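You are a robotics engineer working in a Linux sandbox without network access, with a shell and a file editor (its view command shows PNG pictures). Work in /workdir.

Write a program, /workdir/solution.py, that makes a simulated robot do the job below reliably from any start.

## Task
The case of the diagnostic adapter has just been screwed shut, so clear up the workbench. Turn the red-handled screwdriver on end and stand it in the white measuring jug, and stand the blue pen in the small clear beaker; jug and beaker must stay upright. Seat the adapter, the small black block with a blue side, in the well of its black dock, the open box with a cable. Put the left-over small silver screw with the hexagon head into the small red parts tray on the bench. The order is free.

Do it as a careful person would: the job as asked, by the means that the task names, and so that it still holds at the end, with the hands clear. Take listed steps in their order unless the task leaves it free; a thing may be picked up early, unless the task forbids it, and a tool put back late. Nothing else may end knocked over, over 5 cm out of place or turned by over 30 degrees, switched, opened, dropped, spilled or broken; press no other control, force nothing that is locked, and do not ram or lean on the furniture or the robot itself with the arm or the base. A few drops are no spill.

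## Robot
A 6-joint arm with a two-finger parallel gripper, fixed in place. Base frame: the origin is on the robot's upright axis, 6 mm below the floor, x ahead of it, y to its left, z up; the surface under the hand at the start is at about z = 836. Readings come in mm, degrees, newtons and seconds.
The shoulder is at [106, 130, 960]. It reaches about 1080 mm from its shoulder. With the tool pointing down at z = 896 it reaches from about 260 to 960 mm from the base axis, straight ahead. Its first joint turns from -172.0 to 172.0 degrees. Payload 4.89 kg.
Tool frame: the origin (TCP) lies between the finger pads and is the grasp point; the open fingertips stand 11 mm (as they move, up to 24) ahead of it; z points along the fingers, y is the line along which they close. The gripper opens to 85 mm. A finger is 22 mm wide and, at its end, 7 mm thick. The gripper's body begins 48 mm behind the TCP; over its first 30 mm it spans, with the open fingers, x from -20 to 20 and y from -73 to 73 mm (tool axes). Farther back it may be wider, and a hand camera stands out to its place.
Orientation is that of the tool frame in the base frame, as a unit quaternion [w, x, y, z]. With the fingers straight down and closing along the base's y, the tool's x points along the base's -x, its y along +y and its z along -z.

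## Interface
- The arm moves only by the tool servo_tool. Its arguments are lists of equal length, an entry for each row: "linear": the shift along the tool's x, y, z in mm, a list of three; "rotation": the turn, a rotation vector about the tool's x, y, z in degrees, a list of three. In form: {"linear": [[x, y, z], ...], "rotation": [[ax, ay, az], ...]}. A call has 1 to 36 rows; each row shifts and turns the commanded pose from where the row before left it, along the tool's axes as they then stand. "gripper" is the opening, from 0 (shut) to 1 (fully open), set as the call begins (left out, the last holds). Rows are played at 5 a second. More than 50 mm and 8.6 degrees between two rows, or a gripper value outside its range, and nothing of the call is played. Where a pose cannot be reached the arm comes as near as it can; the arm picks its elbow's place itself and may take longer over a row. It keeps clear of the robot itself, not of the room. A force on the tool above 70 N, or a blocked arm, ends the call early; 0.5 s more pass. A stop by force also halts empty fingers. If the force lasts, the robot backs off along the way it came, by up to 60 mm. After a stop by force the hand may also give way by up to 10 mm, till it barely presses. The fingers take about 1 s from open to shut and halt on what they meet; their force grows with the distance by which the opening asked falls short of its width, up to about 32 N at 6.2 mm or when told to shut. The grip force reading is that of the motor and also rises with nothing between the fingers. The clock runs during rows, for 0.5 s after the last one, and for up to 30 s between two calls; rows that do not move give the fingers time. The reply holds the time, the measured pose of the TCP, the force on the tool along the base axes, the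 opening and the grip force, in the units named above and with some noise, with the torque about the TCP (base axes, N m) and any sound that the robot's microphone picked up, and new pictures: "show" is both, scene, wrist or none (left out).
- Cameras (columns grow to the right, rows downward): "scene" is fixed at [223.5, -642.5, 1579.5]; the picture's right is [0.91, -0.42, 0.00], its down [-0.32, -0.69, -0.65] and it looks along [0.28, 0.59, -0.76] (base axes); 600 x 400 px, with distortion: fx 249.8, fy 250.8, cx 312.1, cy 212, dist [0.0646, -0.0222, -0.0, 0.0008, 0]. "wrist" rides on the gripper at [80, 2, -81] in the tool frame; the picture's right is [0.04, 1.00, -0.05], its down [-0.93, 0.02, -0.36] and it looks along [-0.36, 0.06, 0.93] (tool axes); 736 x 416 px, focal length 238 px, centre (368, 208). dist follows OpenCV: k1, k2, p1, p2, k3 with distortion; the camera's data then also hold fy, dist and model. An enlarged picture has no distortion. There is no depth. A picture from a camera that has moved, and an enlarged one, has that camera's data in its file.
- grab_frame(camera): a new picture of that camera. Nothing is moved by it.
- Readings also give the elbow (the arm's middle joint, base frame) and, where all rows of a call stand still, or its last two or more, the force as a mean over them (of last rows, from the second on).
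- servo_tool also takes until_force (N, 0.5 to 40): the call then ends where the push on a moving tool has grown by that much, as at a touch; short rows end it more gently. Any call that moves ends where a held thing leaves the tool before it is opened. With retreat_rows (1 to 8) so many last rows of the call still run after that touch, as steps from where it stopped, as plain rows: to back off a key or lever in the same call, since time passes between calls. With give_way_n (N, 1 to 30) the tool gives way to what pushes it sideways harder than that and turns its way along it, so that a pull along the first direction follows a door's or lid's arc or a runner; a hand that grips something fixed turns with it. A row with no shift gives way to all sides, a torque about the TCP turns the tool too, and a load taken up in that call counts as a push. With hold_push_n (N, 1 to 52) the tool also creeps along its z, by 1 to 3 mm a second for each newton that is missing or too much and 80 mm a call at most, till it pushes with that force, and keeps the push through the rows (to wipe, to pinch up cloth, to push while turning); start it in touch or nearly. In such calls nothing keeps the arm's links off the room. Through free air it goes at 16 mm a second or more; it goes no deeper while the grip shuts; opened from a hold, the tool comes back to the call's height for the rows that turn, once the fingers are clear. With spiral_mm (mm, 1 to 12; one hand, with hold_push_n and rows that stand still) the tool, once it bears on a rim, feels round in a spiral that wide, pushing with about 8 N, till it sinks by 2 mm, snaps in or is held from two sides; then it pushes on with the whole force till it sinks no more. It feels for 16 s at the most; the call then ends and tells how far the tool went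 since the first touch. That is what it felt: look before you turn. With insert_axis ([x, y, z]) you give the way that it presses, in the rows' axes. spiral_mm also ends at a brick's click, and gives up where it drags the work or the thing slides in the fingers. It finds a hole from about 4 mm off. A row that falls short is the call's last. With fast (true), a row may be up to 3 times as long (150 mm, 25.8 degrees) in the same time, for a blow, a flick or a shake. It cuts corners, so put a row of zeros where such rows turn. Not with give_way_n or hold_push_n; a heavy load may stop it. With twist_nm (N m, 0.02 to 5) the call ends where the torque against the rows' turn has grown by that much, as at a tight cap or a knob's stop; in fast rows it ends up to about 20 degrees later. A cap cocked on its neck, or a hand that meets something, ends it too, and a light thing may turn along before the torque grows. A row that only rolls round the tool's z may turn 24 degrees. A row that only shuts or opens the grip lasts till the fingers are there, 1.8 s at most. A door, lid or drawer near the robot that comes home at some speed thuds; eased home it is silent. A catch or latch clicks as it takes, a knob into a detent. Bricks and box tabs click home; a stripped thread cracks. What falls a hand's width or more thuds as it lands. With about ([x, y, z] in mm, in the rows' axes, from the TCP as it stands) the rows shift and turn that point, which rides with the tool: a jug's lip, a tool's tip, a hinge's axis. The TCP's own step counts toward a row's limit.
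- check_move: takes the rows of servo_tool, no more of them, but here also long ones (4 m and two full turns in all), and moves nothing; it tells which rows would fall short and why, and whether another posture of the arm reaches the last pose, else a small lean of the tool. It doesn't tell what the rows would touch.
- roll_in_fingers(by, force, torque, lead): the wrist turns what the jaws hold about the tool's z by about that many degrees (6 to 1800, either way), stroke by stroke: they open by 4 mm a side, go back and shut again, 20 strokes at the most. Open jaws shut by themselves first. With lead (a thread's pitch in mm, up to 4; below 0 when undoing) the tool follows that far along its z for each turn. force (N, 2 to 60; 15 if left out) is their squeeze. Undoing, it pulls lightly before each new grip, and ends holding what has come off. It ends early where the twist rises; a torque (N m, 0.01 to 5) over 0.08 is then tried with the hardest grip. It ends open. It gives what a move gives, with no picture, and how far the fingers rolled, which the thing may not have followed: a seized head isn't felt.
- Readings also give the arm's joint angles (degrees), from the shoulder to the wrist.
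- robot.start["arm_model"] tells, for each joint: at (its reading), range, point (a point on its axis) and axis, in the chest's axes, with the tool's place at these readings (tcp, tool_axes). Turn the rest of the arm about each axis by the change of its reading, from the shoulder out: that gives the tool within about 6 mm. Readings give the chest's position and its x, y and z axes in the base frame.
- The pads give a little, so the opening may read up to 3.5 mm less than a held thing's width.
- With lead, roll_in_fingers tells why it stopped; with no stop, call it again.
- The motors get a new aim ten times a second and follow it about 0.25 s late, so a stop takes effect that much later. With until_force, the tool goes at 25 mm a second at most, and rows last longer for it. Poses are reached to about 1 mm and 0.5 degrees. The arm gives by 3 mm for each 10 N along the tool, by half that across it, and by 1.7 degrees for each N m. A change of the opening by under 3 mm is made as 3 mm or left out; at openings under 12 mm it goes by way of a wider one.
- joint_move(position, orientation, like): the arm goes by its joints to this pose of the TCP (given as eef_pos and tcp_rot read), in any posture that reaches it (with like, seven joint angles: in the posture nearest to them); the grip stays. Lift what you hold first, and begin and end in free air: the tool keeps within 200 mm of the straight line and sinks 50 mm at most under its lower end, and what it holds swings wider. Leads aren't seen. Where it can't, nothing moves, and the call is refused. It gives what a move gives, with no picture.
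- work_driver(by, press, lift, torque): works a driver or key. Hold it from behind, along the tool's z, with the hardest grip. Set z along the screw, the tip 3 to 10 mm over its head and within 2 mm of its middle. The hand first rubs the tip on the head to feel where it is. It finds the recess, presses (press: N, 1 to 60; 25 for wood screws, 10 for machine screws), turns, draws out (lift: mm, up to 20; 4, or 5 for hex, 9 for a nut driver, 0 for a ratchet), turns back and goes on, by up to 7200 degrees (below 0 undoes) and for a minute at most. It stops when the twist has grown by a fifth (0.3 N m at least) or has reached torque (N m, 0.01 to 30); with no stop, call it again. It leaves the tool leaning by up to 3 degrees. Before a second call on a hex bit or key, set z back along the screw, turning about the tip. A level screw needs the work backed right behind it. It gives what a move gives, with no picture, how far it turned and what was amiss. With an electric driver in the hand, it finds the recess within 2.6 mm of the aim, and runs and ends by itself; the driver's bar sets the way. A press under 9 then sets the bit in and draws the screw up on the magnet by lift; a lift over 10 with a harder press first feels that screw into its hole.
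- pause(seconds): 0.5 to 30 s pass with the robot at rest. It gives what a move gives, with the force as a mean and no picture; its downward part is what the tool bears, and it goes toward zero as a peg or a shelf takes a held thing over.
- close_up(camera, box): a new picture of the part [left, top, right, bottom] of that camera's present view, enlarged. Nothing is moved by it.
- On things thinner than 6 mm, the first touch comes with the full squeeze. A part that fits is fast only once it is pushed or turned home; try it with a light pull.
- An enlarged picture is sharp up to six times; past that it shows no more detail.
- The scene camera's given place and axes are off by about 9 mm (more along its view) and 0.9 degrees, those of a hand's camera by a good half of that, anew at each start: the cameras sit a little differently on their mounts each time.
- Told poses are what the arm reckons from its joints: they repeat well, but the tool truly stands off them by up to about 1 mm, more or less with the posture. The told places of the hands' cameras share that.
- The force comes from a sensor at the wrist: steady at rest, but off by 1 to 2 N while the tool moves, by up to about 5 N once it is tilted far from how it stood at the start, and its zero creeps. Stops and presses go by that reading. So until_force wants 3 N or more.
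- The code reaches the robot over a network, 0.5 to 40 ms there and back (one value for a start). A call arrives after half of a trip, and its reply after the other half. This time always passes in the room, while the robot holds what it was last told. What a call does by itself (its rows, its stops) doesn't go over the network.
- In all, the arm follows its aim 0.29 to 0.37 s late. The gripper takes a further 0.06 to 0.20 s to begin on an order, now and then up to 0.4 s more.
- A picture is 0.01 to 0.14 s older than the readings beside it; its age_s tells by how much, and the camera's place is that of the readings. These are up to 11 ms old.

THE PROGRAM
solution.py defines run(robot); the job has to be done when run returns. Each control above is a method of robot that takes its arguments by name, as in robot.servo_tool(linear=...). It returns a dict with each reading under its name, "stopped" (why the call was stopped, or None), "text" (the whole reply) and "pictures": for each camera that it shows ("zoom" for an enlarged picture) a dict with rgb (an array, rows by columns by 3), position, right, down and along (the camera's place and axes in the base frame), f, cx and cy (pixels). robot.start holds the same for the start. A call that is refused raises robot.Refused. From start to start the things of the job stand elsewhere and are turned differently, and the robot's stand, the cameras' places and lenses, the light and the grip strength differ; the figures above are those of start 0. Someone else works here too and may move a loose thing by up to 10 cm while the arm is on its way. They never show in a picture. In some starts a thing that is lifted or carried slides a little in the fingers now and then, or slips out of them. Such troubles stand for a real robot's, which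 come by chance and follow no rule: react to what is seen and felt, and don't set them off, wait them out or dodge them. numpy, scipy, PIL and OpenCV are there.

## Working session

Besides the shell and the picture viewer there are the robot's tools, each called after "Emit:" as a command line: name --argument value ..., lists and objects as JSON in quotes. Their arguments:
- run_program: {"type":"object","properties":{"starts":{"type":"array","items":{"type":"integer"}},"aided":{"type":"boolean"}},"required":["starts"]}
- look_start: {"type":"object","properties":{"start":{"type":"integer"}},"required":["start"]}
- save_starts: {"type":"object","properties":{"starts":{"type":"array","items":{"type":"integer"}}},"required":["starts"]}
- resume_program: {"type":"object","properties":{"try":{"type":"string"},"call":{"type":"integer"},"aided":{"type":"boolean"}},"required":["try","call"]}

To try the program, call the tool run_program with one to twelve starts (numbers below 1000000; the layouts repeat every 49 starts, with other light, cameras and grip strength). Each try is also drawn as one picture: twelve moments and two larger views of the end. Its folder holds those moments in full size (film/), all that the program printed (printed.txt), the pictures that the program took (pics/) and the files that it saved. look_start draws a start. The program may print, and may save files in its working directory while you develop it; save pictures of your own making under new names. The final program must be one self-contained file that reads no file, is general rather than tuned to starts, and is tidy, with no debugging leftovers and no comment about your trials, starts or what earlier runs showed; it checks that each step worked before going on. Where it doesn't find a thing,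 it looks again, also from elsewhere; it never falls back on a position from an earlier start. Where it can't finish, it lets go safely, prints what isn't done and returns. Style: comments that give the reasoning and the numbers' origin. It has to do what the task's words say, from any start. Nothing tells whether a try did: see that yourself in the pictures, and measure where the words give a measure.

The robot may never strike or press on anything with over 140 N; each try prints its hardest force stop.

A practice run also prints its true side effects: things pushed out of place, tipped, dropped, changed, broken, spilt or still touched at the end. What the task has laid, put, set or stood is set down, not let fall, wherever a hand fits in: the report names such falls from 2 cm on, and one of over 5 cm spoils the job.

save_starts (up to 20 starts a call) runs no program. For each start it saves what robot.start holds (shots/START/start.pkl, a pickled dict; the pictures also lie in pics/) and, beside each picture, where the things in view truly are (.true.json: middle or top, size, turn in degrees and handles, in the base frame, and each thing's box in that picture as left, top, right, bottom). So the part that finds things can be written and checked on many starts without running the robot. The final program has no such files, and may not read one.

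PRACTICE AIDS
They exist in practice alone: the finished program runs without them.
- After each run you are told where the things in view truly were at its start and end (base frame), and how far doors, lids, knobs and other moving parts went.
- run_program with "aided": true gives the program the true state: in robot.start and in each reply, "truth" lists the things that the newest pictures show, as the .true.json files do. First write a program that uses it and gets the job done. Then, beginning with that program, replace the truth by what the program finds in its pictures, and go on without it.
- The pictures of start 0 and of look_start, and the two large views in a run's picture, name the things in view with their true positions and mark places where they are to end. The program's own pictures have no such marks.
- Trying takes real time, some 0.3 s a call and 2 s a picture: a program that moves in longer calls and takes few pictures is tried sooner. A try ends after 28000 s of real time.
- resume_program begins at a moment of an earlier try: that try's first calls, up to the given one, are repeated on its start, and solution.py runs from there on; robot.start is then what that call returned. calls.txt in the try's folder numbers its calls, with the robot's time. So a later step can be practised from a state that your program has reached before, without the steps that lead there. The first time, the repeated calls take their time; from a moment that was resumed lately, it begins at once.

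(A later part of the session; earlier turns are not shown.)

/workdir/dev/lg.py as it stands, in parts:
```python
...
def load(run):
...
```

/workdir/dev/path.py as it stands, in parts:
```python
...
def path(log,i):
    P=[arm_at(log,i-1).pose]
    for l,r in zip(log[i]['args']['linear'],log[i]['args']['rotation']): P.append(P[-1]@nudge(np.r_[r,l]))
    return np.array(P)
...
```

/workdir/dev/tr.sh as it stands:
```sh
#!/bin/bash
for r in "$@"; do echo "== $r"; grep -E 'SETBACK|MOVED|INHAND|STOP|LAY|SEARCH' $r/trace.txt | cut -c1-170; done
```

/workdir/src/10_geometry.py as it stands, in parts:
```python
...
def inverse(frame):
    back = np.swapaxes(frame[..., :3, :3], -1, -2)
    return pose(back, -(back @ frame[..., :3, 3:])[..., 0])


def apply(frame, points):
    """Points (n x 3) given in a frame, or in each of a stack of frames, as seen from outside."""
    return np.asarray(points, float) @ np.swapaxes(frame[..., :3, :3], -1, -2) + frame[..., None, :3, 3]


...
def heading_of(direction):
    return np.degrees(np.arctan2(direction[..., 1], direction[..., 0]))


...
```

Emit:
run_program --starts '[19,28,30,31,34,36]' --aided true

```text
start 19: the program ran to its end; ended at 271 s after 155 calls; force stops 0; side effects: none; picture: runs/018_start19/film.png
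truly, at the start (base frame, mm): screwdriver middle [602.0, -82.0, 843.0], turned 30.0 degrees; measuring jug middle [248.0, -482.0, 894.0], turned 82.0 degrees; pen middle [701.0, -263.0, 836.0], turned 101.0 degrees; beaker middle [657.0, -722.0, 869.0], turned -16.0 degrees; diagnostic adapter middle [942.0, -109.0, 856.0], turned 45.0 degrees; adapter dock well top [1032.0, -272.0, 841.0], turned -163.0 degrees; adapter dock middle [1032.0, -272.0, 847.0], turned -163.0 degrees; eight millimetre bolt middle [496.0, -182.0, 838.0], turned -121.0 degrees; parts tray middle [816.0, -11.0, 846.0], turned 117.0 degrees; computer power key middle [356.0, -698.0, 991.0], slid to -0.0 (shut 0.0, open 4.0); sanitiser pump middle [765.0, -558.0, 1016.0], slid to -0.0 (shut 0.0, open 13.0); report sheet middle [609.0, -491.0, 832.0], its own corners [[430.0, -522.0, 832.0], [578.0, -670.0, 832.0], [788.0, -461.0, 832.0], [640.0, -312.0, 832.0]], 100% lying open; car key middle [437.0, -620.0, 839.0], turned -54.0 degrees
truly, at the end (base frame, mm): screwdriver middle [259.0, -455.0, 925.0], turned -148.0 degrees; measuring jug middle [247.0, -482.0, 894.0], turned 81.0 degrees; pen middle [662.0, -737.0, 897.0], turned 108.0 degrees; beaker middle [657.0, -722.0, 869.0], turned -16.0 degrees; diagnostic adapter middle [1032.0, -272.0, 866.0], turned 17.0 degrees; adapter dock middle [1032.0, -272.0, 847.0], turned -163.0 degrees; eight millimetre bolt middle [817.0, -13.0, 842.0], turned -153.0 degrees; parts tray middle [816.0, -11.0, 846.0], turned 117.0 degrees; computer power key middle [356.0, -698.0, 991.0], slid to -0.0 (shut 0.0, open 4.0); sanitiser pump middle [765.0, -558.0, 1016.0], slid to -0.0 (shut 0.0, open 13.0); report sheet middle [609.0, -491.0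, 832.0], its own corners [[430.0, -522.0, 832.0], [578.0, -670.0, 832.0], [788.0, -461.0, 832.0], [640.0, -312.0, 832.0]], 100% lying open; car key middle [437.0, -620.0, 839.0], turned -54.0 degrees
truly, parts that move: computer power key slides from 0 (shut) to 4 (open) mm: -0 at the start, -0 to -0 on the way, -0 at the end; sanitiser pump slides from 0 (shut) to 13 (open) mm: -0 at the start, -0 to -0 on the way, -0 at the end; remote power key slides from 0 (shut) to 4 (open) mm: -0 at the start, -0 to -0 on the way, -0 at the end
Setback: the screw seems to have been moved.
Setback: the screwdriver slipped out of the fingers.
Setback: the screwdriver slipped out of the fingers.
All four things are seen to be in their places.

start 28: the program ran to its end; ended at 213 s after 119 calls; force stops 0; side effects: none; picture: runs/018_start28/film.png
truly, at the start (base frame, mm): screwdriver middle [455.0, -46.0, 848.0], turned 151.0 degrees; measuring jug middle [338.0, -213.0, 899.0], turned -23.0 degrees; pen middle [670.0, -6.0, 841.0], turned -169.0 degrees; beaker middle [793.0, -439.0, 874.0], turned 103.0 degrees; diagnostic adapter middle [625.0, 199.0, 861.0], turned 1.0 degrees; adapter dock well top [908.0, 257.0, 845.0], turned -130.0 degrees; adapter dock middle [908.0, 257.0, 852.0], turned -130.0 degrees; eight millimetre bolt middle [456.0, -114.0, 842.0], turned 158.0 degrees; parts tray middle [389.0, 339.0, 851.0], turned 133.0 degrees
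truly, at the end (base frame, mm): screwdriver middle [351.0, -224.0, 929.0], turned 11.0 degrees; measuring jug middle [344.0, -212.0, 899.0], turned -23.0 degrees; pen middle [805.0, -449.0, 902.0], turned 139.0 degrees; beaker middle [793.0, -438.0, 874.0], turned 103.0 degrees; diagnostic adapter middle [908.0, 256.0, 871.0], turned -130.0 degrees; adapter dock well top [908.0, 257.0, 845.0], turned -130.0 degrees; adapter dock middle [908.0, 257.0, 852.0], turned -130.0 degrees; eight millimetre bolt middle [390.0, 339.0, 846.0], turned -122.0 degrees; parts tray middle [389.0, 339.0, 851.0], turned 133.0 degrees
truly, parts that move: computer power key slides from 0 (shut) to 4 (open) mm: -0 at the start, -0 to -0 on the way, -0 at the end; sanitiser pump slides from 0 (shut) to 13 (open) mm: -0 at the start, -0 to -0 on the way, -0 at the end; remote power key slides from 0 (shut) to 4 (open) mm: -0 at the start, -0 to -0 on the way, -0 at the end; workbench left drawer slides from 0 (shut) to 440 (open) mm: 0 at the start, 0 to 0 on the way, 0 at the end; workbench drawer lock turns from 0 (shut) to 90 (open) degrees: 90 at the start, 90 to 90 on the way, 90 at the end; workbench right drawer slides from 0 (shut) to 440 (open) mm: 0 at the start, 0 to 0 on the way, 0 at the end; workbench left door turns from 0 (shut) to 105 (open) degrees: 0 at the start, 0 to 0 on the way, 0 at the end
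All four things are seen to be in their places.

start 30: the program ran to its end; ended at 358 s after 199 calls; force stops 0; side effects: none; picture: runs/018_start30/film.png
truly, at the start (base frame, mm): screwdriver middle [553.0, -116.0, 833.0], turned 135.0 degrees; measuring jug middle [481.0, -333.0, 884.0], turned 60.0 degrees; pen middle [747.0, -212.0, 826.0], turned -133.0 degrees; beaker middle [686.0, -674.0, 859.0], turned 36.0 degrees; diagnostic adapter middle [930.0, -391.0, 846.0], turned -90.0 degrees; adapter dock well top [1008.0, -272.0, 831.0], turned 169.0 degrees; adapter dock middle [1008.0, -272.0, 837.0], turned 169.0 degrees; eight millimetre bolt middle [299.0, -314.0, 827.0], turned 2.0 degrees; parts tray middle [893.0, 188.0, 836.0], turned 49.0 degrees; computer power key middle [312.0, -697.0, 981.0], slid to -0.0 (shut 0.0, open 4.0); sanitiser pump middle [725.0, -572.0, 1006.0], slid to -0.0 (shut 0.0, open 13.0)
truly, at the end (base frame, mm): screwdriver middle [497.0, -303.0, 915.0], turned -118.0 degrees; measuring jug middle [482.0, -332.0, 884.0], turned 60.0 degrees; pen middle [694.0, -687.0, 887.0], turned 115.0 degrees; beaker middle [686.0, -674.0, 859.0], turned 36.0 degrees; diagnostic adapter middle [1009.0, -270.0, 856.0], turned -11.0 degrees; adapter dock well top [1008.0, -272.0, 831.0], turned 169.0 degrees; adapter dock middle [1008.0, -272.0, 837.0], turned 169.0 degrees; eight millimetre bolt middle [893.0, 187.0, 831.0], turned -41.0 degrees; parts tray middle [893.0, 188.0, 836.0], turned 49.0 degrees; computer power key middle [312.0, -697.0, 981.0], slid to -0.0 (shut 0.0, open 4.0); sanitiser pump middle [725.0, -572.0, 1006.0], slid to -0.0 (shut 0.0, open 13.0)
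truly, parts that move: computer power key slides from 0 (shut) to 4 (open) mm: -0 at the start, -0 to -0 on the way, -0 at the end; sanitiser pump slides from 0 (shut) to 13 (open) mm: -0 at the start, -0 to -0 on the way, -0 at the end; remote power key slides from 0 (shut) to 4 (open) mm: -0 at the start, -0 to -0 on the way, -0 at the end; workbench left drawer slides from 0 (shut) to 440 (open) mm: 0 at the start, 0 to 0 on the way, 0 at the end; workbench right drawer slides from 0 (shut) to 440 (open) mm: 0 at the start, 0 to 0 on the way, 0 at the end; workbench drawer lock turns from 0 (shut) to 90 (open) degrees: 90 at the start, 90 to 90 on the way, 90 at the end; workbench right door turns from 0 (shut) to 105 (open) degrees: 0 at the start, 0 to 0 on the way, 0 at the end
Setback: the adapter slipped out of the fingers.
Setback: the screw slipped out of the fingers.
Setback: the screwdriver slipped out of the fingers.
All four things are seen to be in their places.

start 31: the program ran to its end; ended at 318 s after 171 calls; force stops 0; side effects: none; picture: runs/018_start31/film.png
truly, at the start (base frame, mm): screwdriver middle [355.0, 163.0, 846.0], turned 168.0 degrees; measuring jug middle [437.0, -70.0, 897.0], turned -109.0 degrees; pen middle [524.0, 195.0, 839.0], turned -105.0 degrees; beaker middle [813.0, -339.0, 872.0], turned 92.0 degrees; diagnostic adapter middle [869.0, 150.0, 859.0], turned -60.0 degrees; adapter dock well top [694.0, 81.0, 844.0], turned -165.0 degrees; adapter dock middle [694.0, 81.0, 850.0], turned -165.0 degrees; eight millimetre bolt middle [314.0, -292.0, 841.0], turned 26.0 degrees; parts tray middle [394.0, 534.0, 849.0], turned 93.0 degrees; computer power key middle [602.0, -466.0, 994.0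], slid to -0.0 (shut 0.0, open 4.0); sanitiser pump middle [810.0, -87.0, 1019.0], slid to -0.0 (shut 0.0, open 13.0); small computer middle [710.0, -469.0, 994.0], turned -92.0 degrees; car key middle [610.0, -354.0, 842.0], turned -12.0 degrees; report sheet middle [650.0, -142.0, 835.0], its own corners [[538.0, -285.0, 834.0], [748.0, -295.0, 835.0], [762.0, 1.0, 835.0], [552.0, 11.0, 835.0]], 100% lying open; sanitiser bottle middle [822.0, -87.0, 912.0], turned -92.0 degrees
truly, at the end (base frame, mm): screwdriver middle [434.0, -82.0, 928.0], turned -108.0 degrees; measuring jug middle [437.0, -74.0, 897.0], turned -108.0 degrees; pen middle [825.0, -349.0, 900.0], turned 141.0 degrees; beaker middle [814.0, -339.0, 872.0], turned 92.0 degrees; diagnostic adapter middle [692.0, 86.0, 869.0], turned -160.0 degrees; adapter dock well top [692.0, 86.0, 844.0], turned -160.0 degrees; adapter dock middle [692.0, 86.0, 850.0], turned -160.0 degrees; eight millimetre bolt middle [396.0, 534.0, 845.0], turned 2.0 degrees; parts tray middle [394.0, 534.0, 849.0], turned 93.0 degrees; computer power key middle [602.0, -466.0, 994.0], slid to -0.0 (shut 0.0, open 4.0); sanitiser pump middle [810.0, -87.0, 1019.0], slid to -0.0 (shut 0.0, open 13.0); small computer middle [710.0, -469.0, 994.0], turned -92.0 degrees; car key middle [610.0, -354.0, 842.0], turned -12.0 degrees; report sheet middle [650.0, -142.0, 835.0], its own corners [[538.0, -285.0, 834.0], [748.0, -295.0, 835.0], [762.0, 1.0, 835.0], [552.0, 11.0, 835.0]], 100% lying open; sanitiser bottle middle [822.0, -87.0, 912.0], turned -92.0 degrees
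truly, parts that move: computer power key slides from 0 (shut) to 4 (open) mm: -0 at the start, -0 to -0 on the way, -0 at the end; sanitiser pump slides from 0 (shut) to 13 (open) mm: -0 at the start, -0 to -0 on the way, -0 at the end; remote power key slides from 0 (shut) to 4 (open) mm: -0 at the start, -0 to -0 on the way, -0 at the end; workbench right drawer slides from 0 (shut) to 440 (open) mm: 0 at the start, 0 to 0 on the way, 0 at the end; workbench left drawer slides from 0 (shut) to 440 (open) mm: 0 at the start, 0 to 0 on the way, 0 at the end
Setback: the adapter did not go into the dock.
All four things are seen to be in their places.

start 34: the program ran to its end; ended at 292 s after 158 calls; force stops 0; side effects: none; picture: runs/018_start34/film.png
truly, at the start (base frame, mm): screwdriver middle [593.0, -396.0, 833.0], turned -160.0 degrees; measuring jug middle [154.0, -501.0, 884.0], turned -176.0 degrees; pen middle [366.0, -265.0, 825.0], turned -145.0 degrees; beaker middle [402.0, -900.0, 859.0], turned 175.0 degrees; diagnostic adapter middle [499.0, -320.0, 846.0], turned -149.0 degrees; adapter dock well top [807.0, -533.0, 830.0], turned 89.0 degrees; adapter dock middle [807.0, -533.0, 837.0], turned 89.0 degrees; eight millimetre bolt middle [283.0, -247.0, 827.0], turned -168.0 degrees; parts tray middle [643.0, -85.0, 836.0], turned 33.0 degrees
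truly, at the end (base frame, mm): screwdriver middle [126.0, -508.0, 914.0], turned 43.0 degrees; measuring jug middle [155.0, -499.0, 884.0], turned -176.0 degrees; pen middle [408.0, -914.0, 887.0], turned 112.0 degrees; beaker middle [402.0, -900.0, 859.0], turned 175.0 degrees; diagnostic adapter middle [810.0, -536.0, 856.0], turned -91.0 degrees; adapter dock well top [807.0, -533.0, 830.0], turned 89.0 degrees; adapter dock middle [807.0, -533.0, 837.0], turned 89.0 degrees; eight millimetre bolt middle [643.0, -87.0, 831.0], turned -57.0 degrees; parts tray middle [643.0, -85.0, 836.0], turned 33.0 degrees
truly, parts that move: computer power key slides from 0 (shut) to 4 (open) mm: -0 at the start, -0 to -0 on the way, -0 at the end; sanitiser pump slides from 0 (shut) to 13 (open) mm: -0 at the start, -0 to -0 on the way, -0 at the end; remote power key slides from 0 (shut) to 4 (open) mm: -0 at the start, -0 to -0 on the way, -0 at the end; workbench left drawer slides from 0 (shut) to 440 (open) mm: 0 at the start, 0 to 0 on the way, 0 at the end; workbench drawer lock turns from 0 (shut) to 90 (open) degrees: 90 at the start, 90 to 90 on the way, 90 at the end; workbench right drawer slides from 0 (shut) to 440 (open) mm: 0 at the start, 0 to 0 on the way, 0 at the end
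Setback: the fingers missed the pen.
Setback: the screwdriver slipped out of the fingers.
All four things are seen to be in their places.

start 36: the program ran to its end; ended at 241 s after 127 calls; force stops 0; side effects: none; picture: runs/018_start36/film.png
truly, at the start (base frame, mm): screwdriver middle [390.0, -99.0, 836.0], turned -76.0 degrees; measuring jug middle [380.0, -359.0, 887.0], turned -155.0 degrees; pen middle [473.0, 94.0, 829.0], turned 94.0 degrees; beaker middle [880.0, -430.0, 862.0], turned 133.0 degrees; diagnostic adapter middle [913.0, 121.0, 849.0], turned 58.0 degrees; adapter dock well top [969.0, 256.0, 834.0], turned -42.0 degrees; adapter dock middle [969.0, 256.0, 840.0], turned -42.0 degrees; eight millimetre bolt middle [548.0, -249.0, 831.0], turned 99.0 degrees; parts tray middle [447.0, 292.0, 839.0], turned 174.0 degrees
truly, at the end (base frame, mm): screwdriver middle [369.0, -363.0, 918.0], turned -142.0 degrees; measuring jug middle [377.0, -361.0, 887.0], turned -155.0 degrees; pen middle [895.0, -437.0, 891.0], turned 161.0 degrees; beaker middle [880.0, -430.0, 862.0], turned 132.0 degrees; diagnostic adapter middle [970.0, 257.0, 859.0], turned -42.0 degrees; adapter dock well top [969.0, 256.0, 834.0], turned -42.0 degrees; adapter dock middle [969.0, 256.0, 840.0], turned -42.0 degrees; eight millimetre bolt middle [448.0, 291.0, 835.0], turned 84.0 degrees; parts tray middle [447.0, 292.0, 839.0], turned 174.0 degrees
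truly, parts that move: computer power key slides from 0 (shut) to 4 (open) mm: -0 at the start, -0 to -0 on the way, -0 at the end; sanitiser pump slides from 0 (shut) to 13 (open) mm: -0 at the start, -0 to -0 on the way, -0 at the end; remote power key slides from 0 (shut) to 4 (open) mm: -0 at the start, -0 to -0 on the way, -0 at the end; workbench left drawer slides from 0 (shut) to 440 (open) mm: 0 at the start, 0 to 0 on the way, 0 at the end; workbench right drawer slides from 0 (shut) to 440 (open) mm: 0 at the start, 0 to 0 on the way, 0 at the end; workbench drawer lock turns from 0 (shut) to 90 (open) degrees: 90 at the start, 90 to 90 on the way, 90 at the end; workbench left door turns from 0 (shut) to 105 (open) degrees: 0 at the start, 0 to 0 on the way, 0 at the end
Setback: the screw seems to have been moved.
All four things are seen to be in their places.
```

```bash
cd /workdir && dev/tr.sh runs/018*; grep -n -B30 -A12 "did not go" runs/018_start31/trace.txt | cut -c1-150
```

```text
== runs/018_start19
 49  81.1   SETBACK the screw seems to have been moved
111 191.0    STOP: stopped in row 5: the held thing left the tool; the commanded pose is now the measured one
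111 191.0    INHAND off [ -2.7   0.6 -45.8  -0.3] gap 0.0
111 191.0   SETBACK the screwdriver slipped out of the fingers
126 214.8    STOP: stopped in row 5: the held thing left the tool; the commanded pose is now the measured one
126 214.8    INHAND off [  2.2   1.4 -46.1  -0.2] gap 0.0
126 214.8   SETBACK the screwdriver slipped out of the fingers
== runs/018_start28
113 200.4    MOVED measuring jug [338.0, -213.0, 899.0] -> [344.0, -212.0, 899.0] -23.0 0
== runs/018_start30
 33  57.4    STOP: stopped in row 5: the held thing left the tool; the commanded pose is now the measured one
 33  57.4    INHAND off [-13.   17.8 -76.3  -7. ] gap 11.7
 33  57.4   SETBACK the adapter slipped out of the fingers
 49  84.2    INHAND off [-0.7  0.1 -5.9  0.6] gap 45.9
 70 121.4    INHAND off [-2.5 -0.4 -9.6 -0.1] gap 45.9
 99 178.7    STOP: stopped in row 15: the held thing left the tool; the commanded pose is now the measured one
 99 178.7    INHAND off [ -20.    37.  -103.9   -0.3] gap 0.0
 99 178.7   SETBACK the screw slipped out of the fingers
170 301.0    INHAND off [ 2.5  0.2 -0.1  0.5] gap 24.0
171 303.6    STOP: stopped in row 7: the held thing left the tool; the commanded pose is now the measured one
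171 303.6    INHAND off [ 10.9  18.4 -98.7 -24.4] gap 0.0
171 303.6   SETBACK the screwdriver slipped out of the fingers
== runs/018_start31
 33  65.5    MOVED adapter dock [694.0, 81.0, 850.0] -> [692.0, 86.0, 850.0] -160.0 0
 60 114.9   SETBACK the adapter did not go into the dock
 61 116.4 SET_DOWN ADAPTER LAY
134 252.1    INHAND off [-4.6 -0.5  2.7 -4.4] gap 8.9
165 307.6    MOVED measuring jug [437.0, -70.0, 897.0] -> [437.0, -74.0, 897.0] -108.0 0
== runs/018_start34
 33  64.5    INHAND off [-0.7  0.2 -3.9  0.8] gap 45.9
 81 154.8    MOVED pen [366.0, -265.0, 825.0] -> [331.0, -209.0, 825.0] -145.0 0
 86 161.8   SETBACK the fingers missed the pen
130 241.2    STOP: stopped in row 16: the held thing left the tool; the commanded pose is now the measured one
130 241.2    INHAND off [  13.4   53.2 -174.1   58.6] gap 0.0
130 241.2   SETBACK the screwdriver slipped out of the fingers
144 261.9    INHAND off [ 0.8  0.  -0.3 89.9] gap None
146 269.9    INHAND off [ 0.7  0.6 -0.3 22. ] gap 24.1
== runs/018_start36
 49  98.8    MOVED eight millimetre bolt [548.0, -249.0, 831.0] -> [556.0, -172.0, 831.0] 99.0 0
 50  98.8   SETBACK the screw seems to have been moved
121 228.9    MOVED measuring jug [380.0, -359.0, 887.0] -> [377.0, -361.0, 887.0] -155.0 0
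18- 23  40.3   find adapter 0.98 (0.2,-1.2|0)
19- 23  40.3   grasp w 46 x 2 tilt 8 0.4s
20- 23  40.3 TAKE ADAPTER
21- 23  40.3   route 1 [   3   48   53  104   97 -117] room 36 0.0s
22- 25  48.6   find adapter 0.87 (0.8,1.8|4)
23- 28  53.5   feel [ 0.7  0.6 -0.3] F [-1.0, -0.5, 1.3]
24- 30  54.5   find adapter 0.87 (2.3,2.5|5)
25- 31  57.5   gap 0 -> 45.9
26- 32  59.2 SET_DOWN ADAPTER
27- 32  59.2   route 2 [ -4  27  83 103  93 -19] room 33 0.1s
28- 33  65.5    MOVED adapter dock [694.0, 81.0, 850.0] -> [692.0, 86.0, 850.0] -160.0 0
29- 34  65.5   home dock 3137 0.00
30- 35  68.0   feel [ 0.3  0.4 30.2] F [-0.8, 0.2, 0.6]
31- 36  68.0   home dock 4191 0.00
32- 39  74.1   feel [ 0.4 -0.1  8. ] F [-1.5, 0.0, 1.1]
33- 41  78.7   feel [ 0.3 -0.9 -0.6] F [-1.3, 0.4, -1.6]
34- 42  79.7   feel [ 0.8 -0.7 30.4] F [0.1, 0.7, 0.1]
35- 42  79.7   swept [-1.  1.  0.] short 22.4
36- 45  85.7   feel [0.1 0.2 8.5] F [-1.0, 0.2, 1.0]
37- 47  90.2   feel [-0.7 -0.1  1.1] F [-1.1, -0.2, -1.7]
38- 48  91.4   feel [-0.4 -0.3 29.9] F [-0.5, 0.4, -1.4]
39- 48  91.4   swept [-1. -1.  0.] short 21.9
40- 51  97.5   feel [ 0.3 -0.1  7.4] F [-1.3, 0.5, 2.0]
41- 53 102.0   feel [-0.2 -0.9  1. ] F [0.2, 0.7, -1.8]
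42- 54 103.1   feel [-0.1 -0.8 30.4] F [-0.5, 0.5, -1.0]
43- 54 103.1   swept [1. 1. 0.] short 22.4
44- 57 109.2   feel [-0.1 -0.5  7.8] F [-0.7, 0.8, -0.4]
45- 59 113.8   feel [0.1 1.  0.4] F [-1.6, 0.2, -1.4]
46- 60 114.9   feel [ 0.3  0.8 30.3] F [-1.4, 0.4, -0.5]
47- 60 114.9   swept [ 1. -1.  0.] short 22.3
48: 60 114.9   SETBACK the adapter did not go into the dock
49- 61 116.4 SET_DOWN ADAPTER LAY
50- 61 116.4   route 1 [  8  30  80 103  93 -20] room 24 0.0s
51- 64 123.6   feel [-0.1  0.   8.1] F [-0.4, -0.1, 0.3]
52- 65 125.5   gap 60 -> 59.9
53- 66 127.3   route 1 [  4  20  80 100 100 -93] room 133 0.0s
54- 68 130.3   find dock 0.92 (-0.3,-0.2|0)
55- 68 130.3   route 1 [ 16  24  82 106 100 -93] room 98 0.0s
56- 70 132.5   find adapter 0.99 (-0.5,-0.5|0)
57- 70 132.5   route 1 [  -7   26   79   91   63 -119] room 99 0.0s
58- 72 135.0   find adapter 0.94 (-0.5,-0.4|0)
59- 72 135.0   grasp w 46 x -0 tilt 0 0.5s
60- 72 135.0 TAKE ADAPTER
```

```bash
cd /workdir && cat dev/lg.py | head -60; sed -n 1,20p runs/018_start31/trace.txt | cut -c1-120; python dev/lg.py runs/018_start31 3 0.6 18 37
```

```text
import sys; sys.path.insert(0,'dev')
from t4 import *
KINDS={k.name:k for k in Room.KINDS}
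def load(run):
    log=pickle.load(open(run+'/log.pkl','rb')); T={}; R={}
    for e in log:
        for p in e['pictures'].values():
            if p['rgb'].ndim<3: p['rgb']=cv2.imdecode(p['rgb'],1)
        T={**T,**{t['name']:t for t in e.get('truth') or []}}; e['T']=T
        if 'eef_pos' in e: R=e
        e['R']=R
    return log
def arm_at(log,i):
    class R: start=log[0]
    arm=Arm(R); arm.reading=log[i]['R']; arm.mount=next(e for e in log if 'belief' in e)['belief']['mount']; return arm
def view_at(log,i,hide=True):
    e=log[i]; arm=arm_at(log,i); c,p=list(e['pictures'].items())[-1]
    if i==0: p=e['pictures']['wrist']
    elif e['args'].get('camera')=='scene': return View(p)
    v=arm.view_of(p); b=e.get('belief')
    if b and b['load'] and hide:
        for pc in KINDS[b['load'][0]].pieces: v.hide(apply(arm.pose@b['load'][1],pc))
    return v
def survey_of(log): return [view_at(log,i) for i,e in enumerate(log) if 'wrist' in e['pictures'] and 'belief' not in e]
def pic(log,i,g=.7):
    e=log[i]; im=(255*(list(e['pictures'].values())[-1]['rgb'][:,:,::-1]/255)**g).astype(np.uint8).copy()
    cv2.putText(im,'%d %s'%(i,e['stage']),(3,28),0,1,(0,255,255),2); return im
def save(ims,n,sc,f='/tmp/b.png'): cv2.imwrite(f,cv2.resize(tile(ims,n),None,fx=sc,fy=sc,interpolation=cv2.INTER_AREA))
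if __name__=='__main__':
    log=load(sys.argv[1]); n=int(sys.argv[2]); sc=float(sys.argv[3]); lo=int(sys.argv[4]); hi=int(sys.argv[5]) if len(sys.argv)>5 else 999
    save([pic(log,i) for i,e in enumerate(log) if e['pictures'] and lo<=i<=hi],n,sc)
def job_at(log,i):
    class R: start=log[0]
    j=Job(R); j.arm=arm_at(log,i); b=log[i]['belief']; j.room=Room(b['bench']); j.room.places={KINDS[k]:v for k,v in b['places'].items()}
    j.planner=Planner(j.arm,j.room); return j
 17  23.6   find computer 0.80 (-0.1,-0.8|0)
 17  23.6   find pump bottle 0.91 (1.1,-1.9|0)
 17  23.6   find jug 0.77 (-1.9,-1.9|2)
 17  23.6   find beaker 0.90 (0.8,3.7)
 17  23.6   find tray 0.95 (-3.4,-2.8|-0)
 17  23.6   find remote control 0.91 @707,445
 17  23.6   find dock 0.90 (0.8,1.7|-0)
 17  23.6   find stamp 0.67 (1.2,-3.6)
 17  23.6   find adapter 0.91 (1.4,-1.3|1)
 17  23.6   find screwdriver 0.98 (-1.4,0.5|-0)
 17  23.6   find pen 0.98 (2.6,-0.2|-0)
 17  23.6   find screw 0.45 (-1.9,0.7|1)
 17  23.6   route 1 [-14  20  79  95  81  69] room 90 0.0s
 19  35.2   find dock 0.94 (1.1,0.7|-0)
 19  35.2   route 1 [ -4  34  68 109  83 136] room 45 0.0s
 21  38.1   find adapter 0.92 (0.4,-1.0|-0)
 21  38.1   route 1 [  3  17 110 167  96 132] room 118 0.0s
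 23  40.3   find adapter 0.98 (0.2,-1.2|0)
 23  40.3   grasp w 46 x 2 tilt 8 0.4s
 23  40.3 TAKE ADAPTER
```

View /tmp/b.png

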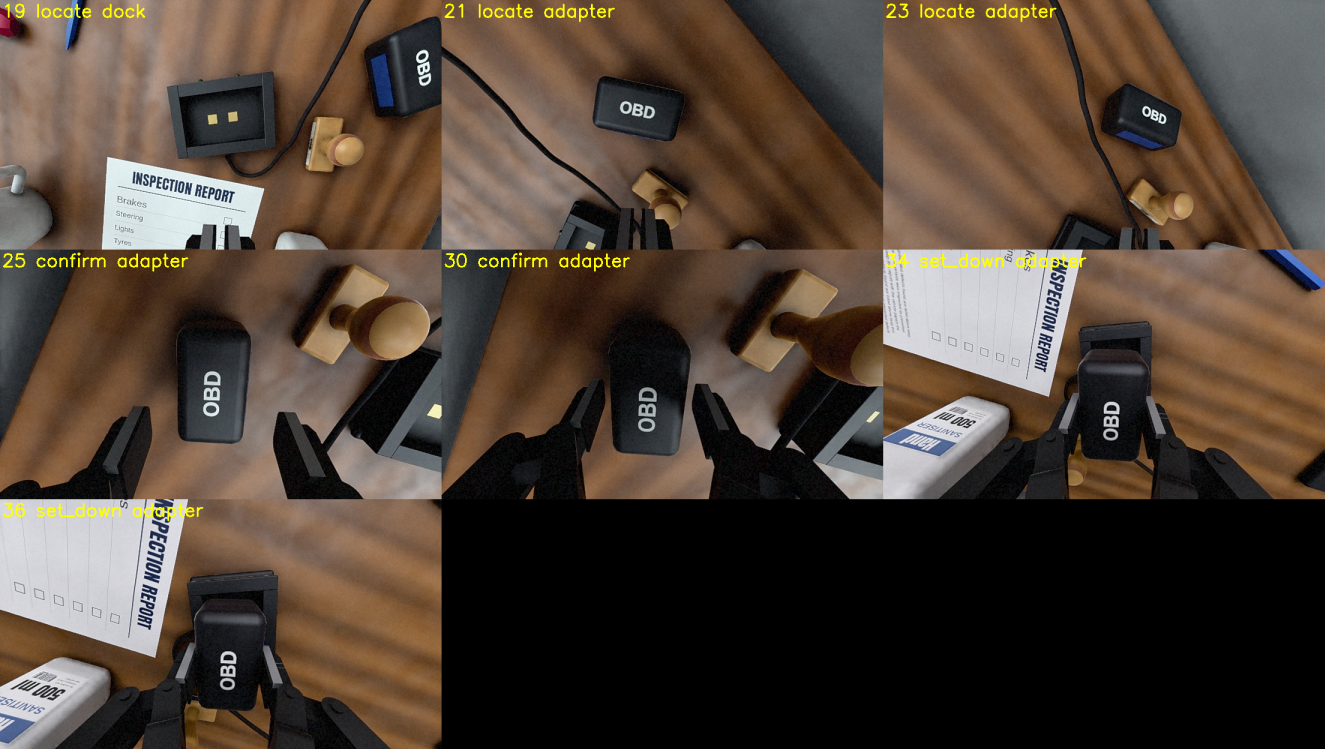

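```bash
cd /workdir && python - <<'E'
import sys; sys.path.insert(0,'dev')
from lg import *
log=load('runs/018_start31')
for i in (19,25,31,32,33,34):
    print(i,log[i]['call'],log[i].get('eef_pos'),log[i].get('force'),log[i]['T'].get('dock lead'),log[i]['T'].get('adapter dock')['centre'])
print([k for k in log[-1]['T']])
B=log[19]['belief']['bench']; print(B)
for k,t in log[-1]['T'].items():
    if 'centre' in t and any(w in k for w in('socket','lead','plug','dock')): print(k,t, apply(inverse(B),[t['centre']]).round())
E
ls runs/018_start31/film
```

```text
19 close_up None None {'name': 'dock lead', 'centre': [841.0, 374.0, 1106.0], 'corners': [[936.0, 660.0, 1496.0], [911.0, 658.0, 1481.0], [705.0, 37.0, 841.0], [744.0, 19.0, 844.0]], 'top_z': 1496.0} [694.0, 81.0, 850.0]
25 close_up None None {'name': 'dock lead', 'centre': [841.0, 374.0, 1106.0], 'corners': [[936.0, 660.0, 1496.0], [911.0, 658.0, 1481.0], [705.0, 37.0, 841.0], [744.0, 19.0, 844.0]], 'top_z': 1496.0} [694.0, 81.0, 850.0]
31 servo_tool [868.0, 151.3, 885.1] [-0.4, -0.9, 0.5] {'name': 'dock lead', 'centre': [841.0, 374.0, 1106.0], 'corners': [[936.0, 660.0, 1496.0], [911.0, 658.0, 1481.0], [705.0, 37.0, 841.0], [744.0, 19.0, 844.0]], 'top_z': 1496.0} [694.0, 81.0, 850.0]
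32 servo_tool [867.1, 150.3, 929.8] [0.1, 0.3, -1.5] {'name': 'dock lead', 'centre': [841.0, 374.0, 1106.0], 'corners': [[936.0, 660.0, 1496.0], [911.0, 658.0, 1481.0], [705.0, 37.0, 841.0], [744.0, 19.0, 844.0]], 'top_z': 1496.0} [694.0, 81.0, 850.0]
33 servo_tool [694.8, 80.9, 950.0] [0.1, 0.8, -1.7] {'name': 'dock lead', 'centre': [850.0, 381.0, 1102.0], 'corners': [[936.0, 660.0, 1496.0], [911.0, 658.0, 1481.0], [708.0, 44.0, 841.0], [748.0, 28.0, 844.0]], 'top_z': 1496.0} [692.0, 86.0, 850.0]
34 grab_frame None None {'name': 'dock lead', 'centre': [850.0, 381.0, 1102.0], 'corners': [[936.0, 660.0, 1496.0], [911.0, 658.0, 1481.0], [708.0, 44.0, 841.0], [748.0, 28.0, 844.0]], 'top_z': 1496.0} [692.0, 86.0, 850.0]
['screwdriver', 'measuring jug', 'pen', 'beaker', 'diagnostic adapter', 'adapter dock well', 'adapter dock', 'eight millimetre bolt', 'parts tray', 'computer power key', 'sanitiser pump', 'small computer', 'car key', 'report sheet', 'sanitiser bottle', 'computer lead', 'dock lead', 'rubber stamp', 'remote control', 'remote power key', 'workbench right drawer', 'tread gauge', 'socket', 'workbench left drawer', 'spanner']
[[   1.      0.03    0.    243.47]
 [  -0.03    1.      0.   -708.77]
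 [   0.      0.      1.    835.25]
 [   0.      0.      0.      1.  ]]
adapter dock {'name': 'adapter dock', 'centre': [692.0, 86.0, 850.0], 'size': [120.0, 85.0, 32.0], 'yaw': -160.0, 'tilt': 0, 'foot_top_z': [834.0, 866.0]} [[424. 808.  15.]]
computer lead {'name': 'computer lead', 'centre': [884.0, -518.0, 1165.0], 'corners': [[907.0, -555.0, 982.0], [813.0, -472.0, 954.0], [813.0, -472.0, 954.0], [907.0, -555.0, 975.0]], 'top_z': 1496.0} [[634. 210. 330.]]
dock lead {'name': 'dock lead', 'centre': [842.0, 383.0, 1101.0], 'corners': [[936.0, 660.0, 1496.0], [909.0, 657.0, 1476.0], [708.0, 44.0, 841.0], [748.0, 28.0, 844.0]], 'top_z': 1496.0} [[ 565. 1110.  266.]]
socket {'name': 'socket', 'centre': [636.0, -592.0, 853.0], 'size': [28.0, 28.0, 38.0], 'yaw': -52.0, 'tilt': 0, 'foot_top_z': [834.0, 872.0]} [[389. 129.  18.]]
00_0s.png
01_21s.png
02_49s.png
03_72s.png
04_90s.png
05_109s.png
06_130s.png
07_156s.png
08_186s.png
09_225s.png
10_268s.png
11_318s.png
```

View /workdir/runs/018_start31/film.png

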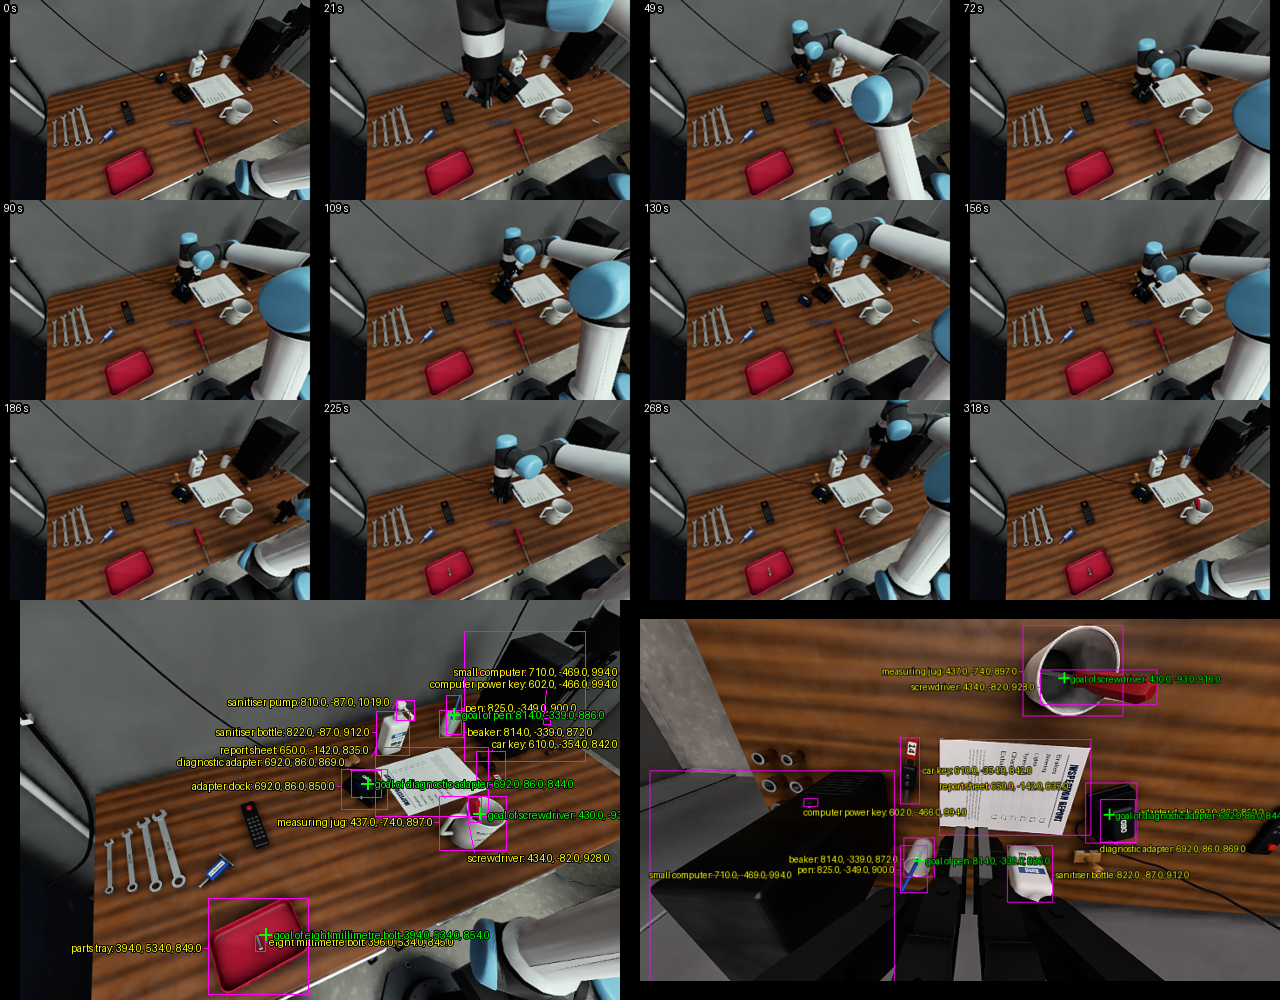

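```bash
cd /workdir && python - <<'E'
import sys,json,glob; sys.path.insert(0,'dev')
from lg import *
BF=json.load(open('dev/benchframes.json')); print(list(BF.items())[:2])
import os
seen={}
for r in sorted(glob.glob('runs/0*')):
    if not os.path.exists(r+'/log.pkl'): continue
    s=int(r.split('start')[1])
    if s in seen: continue
    try: log=pickle.load(open(r+'/log.pkl','rb'))
    except Exception: continue
    if not isinstance(log,list) or not isinstance(log[0],dict): continue
    B=next((e['belief']['bench'] for e in log if 'belief' in e),None)
    if B is None: continue
    T={}
    for e in log:
        for t in e.get('truth') or []: T.setdefault(t['name'],t)
    if 'dock lead' not in T: continue
    seen[s]=1
    f=lambda p:apply(inverse(B),[p])[0].round().astype(int).tolist()
    print(s,'dock',f(T['adapter dock']['centre'])[:2],round(T['adapter dock']['yaw']-heading_of(B[:3,0])),'adapter',f(T['diagnostic adapter']['centre'])[:2],'lead',f(T['dock lead']['centre']),[f(c) for c in T['dock lead']['corners']])
E
```

```text
[('0', [-41.5, -90, 300]), ('1', [1.5, 0, 0])]
0 dock [524, 1048] -134 adapter [277, 841] lead [619, 1272, 225] [[648, 1389, 662], [619, 1389, 636], [556, 1017, 6], [623, 1008, 3]]
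1 dock [628, 932] -104 adapter [343, 1042] lead [678, 1231, 227] [[732, 941, 0], [648, 1387, 661], [620, 1385, 634], [672, 921, 5]]
2 dock [377, 1076] 181 adapter [207, 926] lead [559, 1242, 228] [[650, 1385, 662], [622, 1386, 640], [377, 1031, 6], [426, 988, 2]]
3 dock [555, 1010] -92 adapter [498, 859] lead [632, 1297, 224] [[648, 1028, 4], [650, 1383, 662], [614, 1380, 228], [599, 1008, 6]]
4 dock [269, 1036] 81 adapter [526, 885] lead [444, 1271, 247] [[648, 1391, 661], [648, 1391, 661], [181, 1073, 24], [207, 1042, 6]]
5 dock [608, 1028] 148 adapter [631, 809] lead [647, 1208, 234] [[649, 1386, 663], [622, 1386, 642], [585, 945, 5], [645, 946, 3]]
6 dock [555, 1058] 47 adapter [423, 901] lead [632, 1338, 226] [[700, 1394, 70], [622, 1392, 637], [504, 1104, 7], [522, 1089, 8]]
7 dock [359, 1032] -26 adapter [477, 891] lead [578, 1305, 224] [[648, 1385, 662], [620, 1386, 642], [379, 1072, 6], [379, 1072, 6]]
10 dock [403, 1003] 96 adapter [351, 795] lead [522, 1178, 252] [[650, 1388, 661], [624, 1387, 646], [324, 962, 4], [367, 930, 17]]
11 dock [419, 1064] 151 adapter [475, 821] lead [563, 1221, 232] [[649, 1387, 662], [621, 1387, 642], [395, 989, 4], [457, 971, 2]]
14 dock [280, 977] 177 adapter [435, 821] lead [501, 1180, 250] [[649, 1388, 662], [623, 1386, 646], [277, 932, 6], [316, 894, 6]]
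8 dock [590, 1104] -74 adapter [524, 894] lead [679, 1354, 223] [[693, 1155, 5], [718, 1426, 31], [621, 1389, 635], [633, 1117, 6]]
9 dock [572, 905] 92 adapter [332, 799] lead [591, 1157, 252] [[651, 1387, 662], [624, 1386, 641], [493, 866, 12], [531, 858, 33]]
107 dock [575, 907] 93 adapter [335, 798] lead [591, 1159, 251] [[649, 1390, 661], [623, 1388, 640], [496, 867, 11], [534, 859, 32]]
58 dock [572, 905] 92 adapter [332, 799] lead [591, 1157, 252] [[651, 1387, 662], [624, 1386, 641], [493, 866, 12], [531, 858, 33]]
12 dock [493, 1024] 100 adapter [641, 899] lead [575, 1188, 246] [[654, 1384, 663], [625, 1384, 642], [417, 972, 4], [491, 949, 24]]
15 dock [588, 880] 35 adapter [287, 1086] lead [588, 1251, 227] [[649, 1386, 663], [620, 1386, 636], [545, 932, 6], [563, 916, 7]]
21 dock [651, 1033] -54 adapter [629, 837] lead [643, 1331, 223] [[723, 1100, 2], [651, 1385, 660], [594, 1405, 157], [688, 1059, 5]]
13 dock [584, 1209] 105 adapter [418, 824] lead [622, 1284, 224] [[644, 1391, 660], [616, 1390, 639], [509, 1141, 1], [588, 1106, 1]]
24 dock [316, 1050] 108 adapter [614, 925] lead [489, 1195, 248] [[649, 1388, 662], [649, 1388, 662], [248, 1004, 4], [298, 973, 4]]
25 dock [561, 988] -25 adapter [366, 831] lead [650, 1324, 224] [[694, 1393, 67], [621, 1387, 629], [580, 1029, 6], [580, 1029, 6]]
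27 dock [428, 993] -3 adapter [233, 786] lead [586, 1312, 223] [[654, 1387, 661], [610, 1392, 228], [430, 1044, 5], [431, 1037, 5]]
35 dock [398, 780] -6 adapter [631, 826] lead [535, 1189, 238] [[651, 1387, 660], [622, 1386, 640], [402, 824, 6], [402, 824, 6]]
38 dock [590, 894] -47 adapter [332, 984] lead [643, 1263, 225] [[622, 924, 6], [653, 1386, 661], [624, 1386, 635], [622, 924, 6]]
16 dock [602, 1195] -156 adapter [536, 863] lead [677, 1325, 221] [[716, 1138, 3], [708, 1382, 55], [620, 1387, 634], [636, 1135, 4]]
17 dock [441, 993] -3 adapter [529, 889] lead [610, 1298, 224] [[669, 1332, 67], [618, 1387, 635], [442, 1043, 5], [444, 1038, 6]]
18 dock [220, 1078] 60 adapter [225, 697] lead [432, 1304, 241] [[649, 1391, 661], [649, 1391, 661], [152, 1153, 11], [175, 1101, 6]]
19 dock [538, 1031] -119 adapter [360, 1085] lead [618, 1279, 226] [[645, 1018, 3], [648, 1390, 662], [618, 1389, 636], [577, 1010, 7]]
22 dock [622, 1083] -17 adapter [433, 811] lead [637, 1388, 226] [[636, 1126, 6], [644, 1492, 63], [629, 1489, 114], [636, 1126, 6]]
26 dock [536, 900] 65 adapter [345, 851] lead [536, 1240, 232] [[650, 1388, 661], [621, 1387, 636], [439, 974, 2], [494, 919, 6]]
28 dock [592, 1091] -125 adapter [315, 1007] lead [679, 1299, 223] [[725, 1085, 3], [706, 1346, 64], [622, 1389, 635], [629, 1065, 6]]
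30 dock [527, 1052] 215 adapter [559, 913] lead [634, 1262, 226] [[650, 1391, 662], [621, 1389, 636], [552, 1015, 7], [622, 1000, 3]]
31 dock [426, 803] -163 adapter [599, 877] lead [564, 1101, 271] [[650, 1389, 661], [625, 1387, 646], [439, 760, 6], [478, 743, 9]]
34 dock [596, 971] 138 adapter [233, 880] lead [641, 1171, 243] [[649, 1389, 662], [622, 1386, 641], [562, 893, 4], [623, 893, 3]]
36 dock [617, 1100] -39 adapter [568, 963] lead [651, 1385, 226] [[674, 1481, 32], [645, 1482, 109], [646, 1135, 6], [646, 1135, 6]]
```

```bash
cd /workdir && cat > dev/lead.py <<'E'
import sys,glob,os,pickle,numpy as np
for r in sorted(glob.glob(sys.argv[1])):
    if not os.path.exists(r+'/log.pkl'): continue
    log=pickle.load(open(r+'/log.pkl','rb'))
    if not isinstance(log,list) or not isinstance(log[0],dict): continue
    o={}; out=[]
    for i,e in enumerate(log):
        for t in e.get('truth') or []:
            if t['name'] in('dock lead','computer lead'):
                c=np.array(t['centre']); n=t['name']
                if n in o and np.linalg.norm(c-o[n])>3.5: out.append('%s %d %s %s'%(n[:4],i,e.get('stage'),(c-o[n]).astype(int)))
                o[n]=c
    if out: print(r,out[:4],len(out))
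E
python dev/lead.py 'runs/0*'
```

```text
runs/010_start9 ['dock 31 set_down adapter [-2 -3  0]', 'dock 32 set_down adapter [3 3 0]', 'dock 51 set_down adapter [-3 -3 -1]', 'dock 52 set_down adapter [3 4 1]'] 12
runs/011_start107 ['dock 33 set_down adapter [-2 -3  0]', 'dock 35 set_down adapter [2 3 0]', 'dock 39 set_down adapter [ 2 -5  0]', 'dock 41 set_down adapter [-2 10  0]'] 19
runs/011_start58 ['dock 35 set_down adapter [3 2 0]', 'dock 39 set_down adapter [ 1 -6  0]', 'dock 41 set_down adapter [-2 10  0]', 'dock 62 set_down adapter [-2 -3 -1]'] 23
runs/011_start9 ['dock 33 set_down adapter [-2 -3  0]', 'dock 35 set_down adapter [3 3 0]', 'dock 39 set_down adapter [ 2 -6  0]', 'dock 41 set_down adapter [-1  9  0]'] 18
runs/012_start9 ['dock 33 set_down adapter [-2 -3  0]', 'dock 35 set_down adapter [3 3 0]', 'dock 39 set_down adapter [ -1 -48  16]', 'dock 40 set_down adapter [-5  0  0]'] 4
runs/013_start12 ['dock 48 set_down adapter [-4 -4  0]', 'dock 49 set_down adapter [-4 -1  0]', 'dock 51 set_down adapter [ 8  5 -1]', 'dock 54 set_down adapter [-5 -4  0]'] 5
runs/018_start31 ['dock 33 set_down adapter [ 9  7 -4]', 'dock 35 set_down adapter [-8  2 -1]'] 2
```

```bash
cd /workdir && cat > dev/rel.py <<'E'
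import sys,glob,os,pickle,numpy as np
for r in sorted(sum((glob.glob(a) for a in sys.argv[1:]),[])):
    log=pickle.load(open(r+'/log.pkl','rb')); T={}; TT=[]
    for e in log:
        T={**T,**{t['name']:t for t in e.get('truth') or []}}; TT.append(T)
    for rod,ves in(('screwdriver','measuring jug'),('pen','beaker')):
        idx=[i for i,e in enumerate(log) if e.get('stage')=='set_down '+rod and 'gripper' in e['args']]
        if not idx or ves not in TT[-1]: continue
        i=idx[-1]; c=lambda k,n:np.array(TT[k][n]['centre'])
        mv=[np.linalg.norm(c(k,ves)-c(k-1,ves)).round(0) for k in range(i-3,i+2)]+[np.linalg.norm(c(-1,ves)-c(i+1,ves)).round(0)]
        if max(mv)>=2: print(r[5:],rod,'tilt',[TT[k][rod].get('tilt') for k in(i-1,i,i+1,-1)],'dz',[int(c(k,rod)[2]-c(k,ves)[2]) for k in(i-1,i,i+1,-1)],'vessel moved',[int(m) for m in mv],'vtilt',[TT[k][ves].get('tilt') for k in(i-1,i,i+1)])
E
python dev/rel.py 'runs/01[3-8]*'
```

```text
013_start12 screwdriver tilt [59, 62, 62, 62] dz [39, 31, 31, 31] vessel moved [6, 3, 0, 1, 0, 0] vtilt [0, 0, 0]
013_start21 screwdriver tilt [68, 62, 62, 62] dz [36, 31, 31, 31] vessel moved [0, 0, 0, 2, 0, 0] vtilt [0, 0, 0]Traceback (most recent call last):
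  File "/workdir/dev/rel.py", line 3, in <module>
    log=pickle.load(open(r+'/log.pkl','rb')); T={}; TT=[]
                    ~~~~^^^^^^^^^^^^^^^^^^^
FileNotFoundError: [Errno 2] No such file or directory: 'runs/014_start27/log.pkl'
```

```bash
cd /workdir && sed -i 's|^    log=pickle.load(open(r+./log.pkl.,.rb.)); T={}; TT=\[\]|    if not os.path.exists(r+"/log.pkl"): continue\n&|' dev/rel.py && python dev/rel.py 'runs/01[3-8]*'; tail -22 runs/018_start28/trace.txt
```

```text
013_start12 screwdriver tilt [59, 62, 62, 62] dz [39, 31, 31, 31] vessel moved [6, 3, 0, 1, 0, 0] vtilt [0, 0, 0]
013_start21 screwdriver tilt [68, 62, 62, 62] dz [36, 31, 31, 31] vessel moved [0, 0, 0, 2, 0, 0] vtilt [0, 0, 0]
016_start25 screwdriver tilt [68, 62, 62, 62] dz [36, 31, 31, 31] vessel moved [0, 0, 0, 4, 0, 0] vtilt [0, 0, 0]
016_start38 screwdriver tilt [68, 62, 62, 62] dz [35, 31, 31, 31] vessel moved [0, 0, 0, 2, 0, 0] vtilt [0, 0, 0]
017_start18 screwdriver tilt [68, 62, 62, 62] dz [35, 31, 31, 31] vessel moved [0, 0, 0, 3, 0, 0] vtilt [0, 0, 0]
017_start22 screwdriver tilt [69, 62, 62, 62] dz [36, 31, 31, 31] vessel moved [0, 0, 0, 4, 0, 0] vtilt [0, 0, 0]
018_start28 screwdriver tilt [68, 62, 62, 62] dz [35, 30, 30, 30] vessel moved [0, 0, 0, 6, 0, 0] vtilt [0, 0, 0]
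018_start31 screwdriver tilt [68, 62, 62, 62] dz [36, 31, 31, 31] vessel moved [0, 0, 0, 4, 0, 0] vtilt [0, 0, 0]
018_start34 screwdriver tilt [90, 89, 89, 89] dz [35, 30, 30, 30] vessel moved [0, 0, 0, 2, 0, 0] vtilt [0, 0, 0]
018_start36 screwdriver tilt [68, 62, 62, 62] dz [37, 31, 31, 31] vessel moved [0, 0, 0, 4, 0, 0] vtilt [0, 0, 0]
 94 165.6   route 1 [-12  -2 116 109  99 -65] room 96 0.0s
 96 168.0   find screwdriver 1.00 (-1.3,0.0|-0)
 96 168.0   grasp w 24.0 x -67 tilt 34 0.6s
 96 168.0 TAKE SCREWDRIVER
 96 168.0   route 1 [-27  20  98  84  89   2] room 34 0.0s
 98 172.0   find screwdriver 1.00 (-1.7,-0.7|0)
101 177.0   feel [-0.7  0.7  0.2] F [-1.7, -0.7, 0.6]
102 179.0   gap 0 -> 24.0
103 179.0   along 1.0
105 180.7 SET_DOWN SCREWDRIVER
105 180.7   route 2 [-47 -10 100  70 118 127] room 19 0.0s
108 189.9   slid [-0. -0. -0.]
109 189.9   home jug 3366 0.00
111 198.6   feel [-0.1  0.2  0.1] F [-0.2, -1.1, -0.3]
112 198.6   home jug 21989 0.13
113 200.4    MOVED measuring jug [338.0, -213.0, 899.0] -> [344.0, -212.0, 899.0] -23.0 0
113 200.4   gap 38.0 -> 38.1
114 202.4   route 1 [-73 -17  95  73  82  53] room 140 0.0s
116 205.4   route 1 [-96   8 100  62  67  21] room 97 0.0s
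118 207.8   athome 1.00
118 207.8   done? screwdriver True 0.76
118 207.8   route 1 [24 -9 81 72 90 23] room 114 0.0s
```

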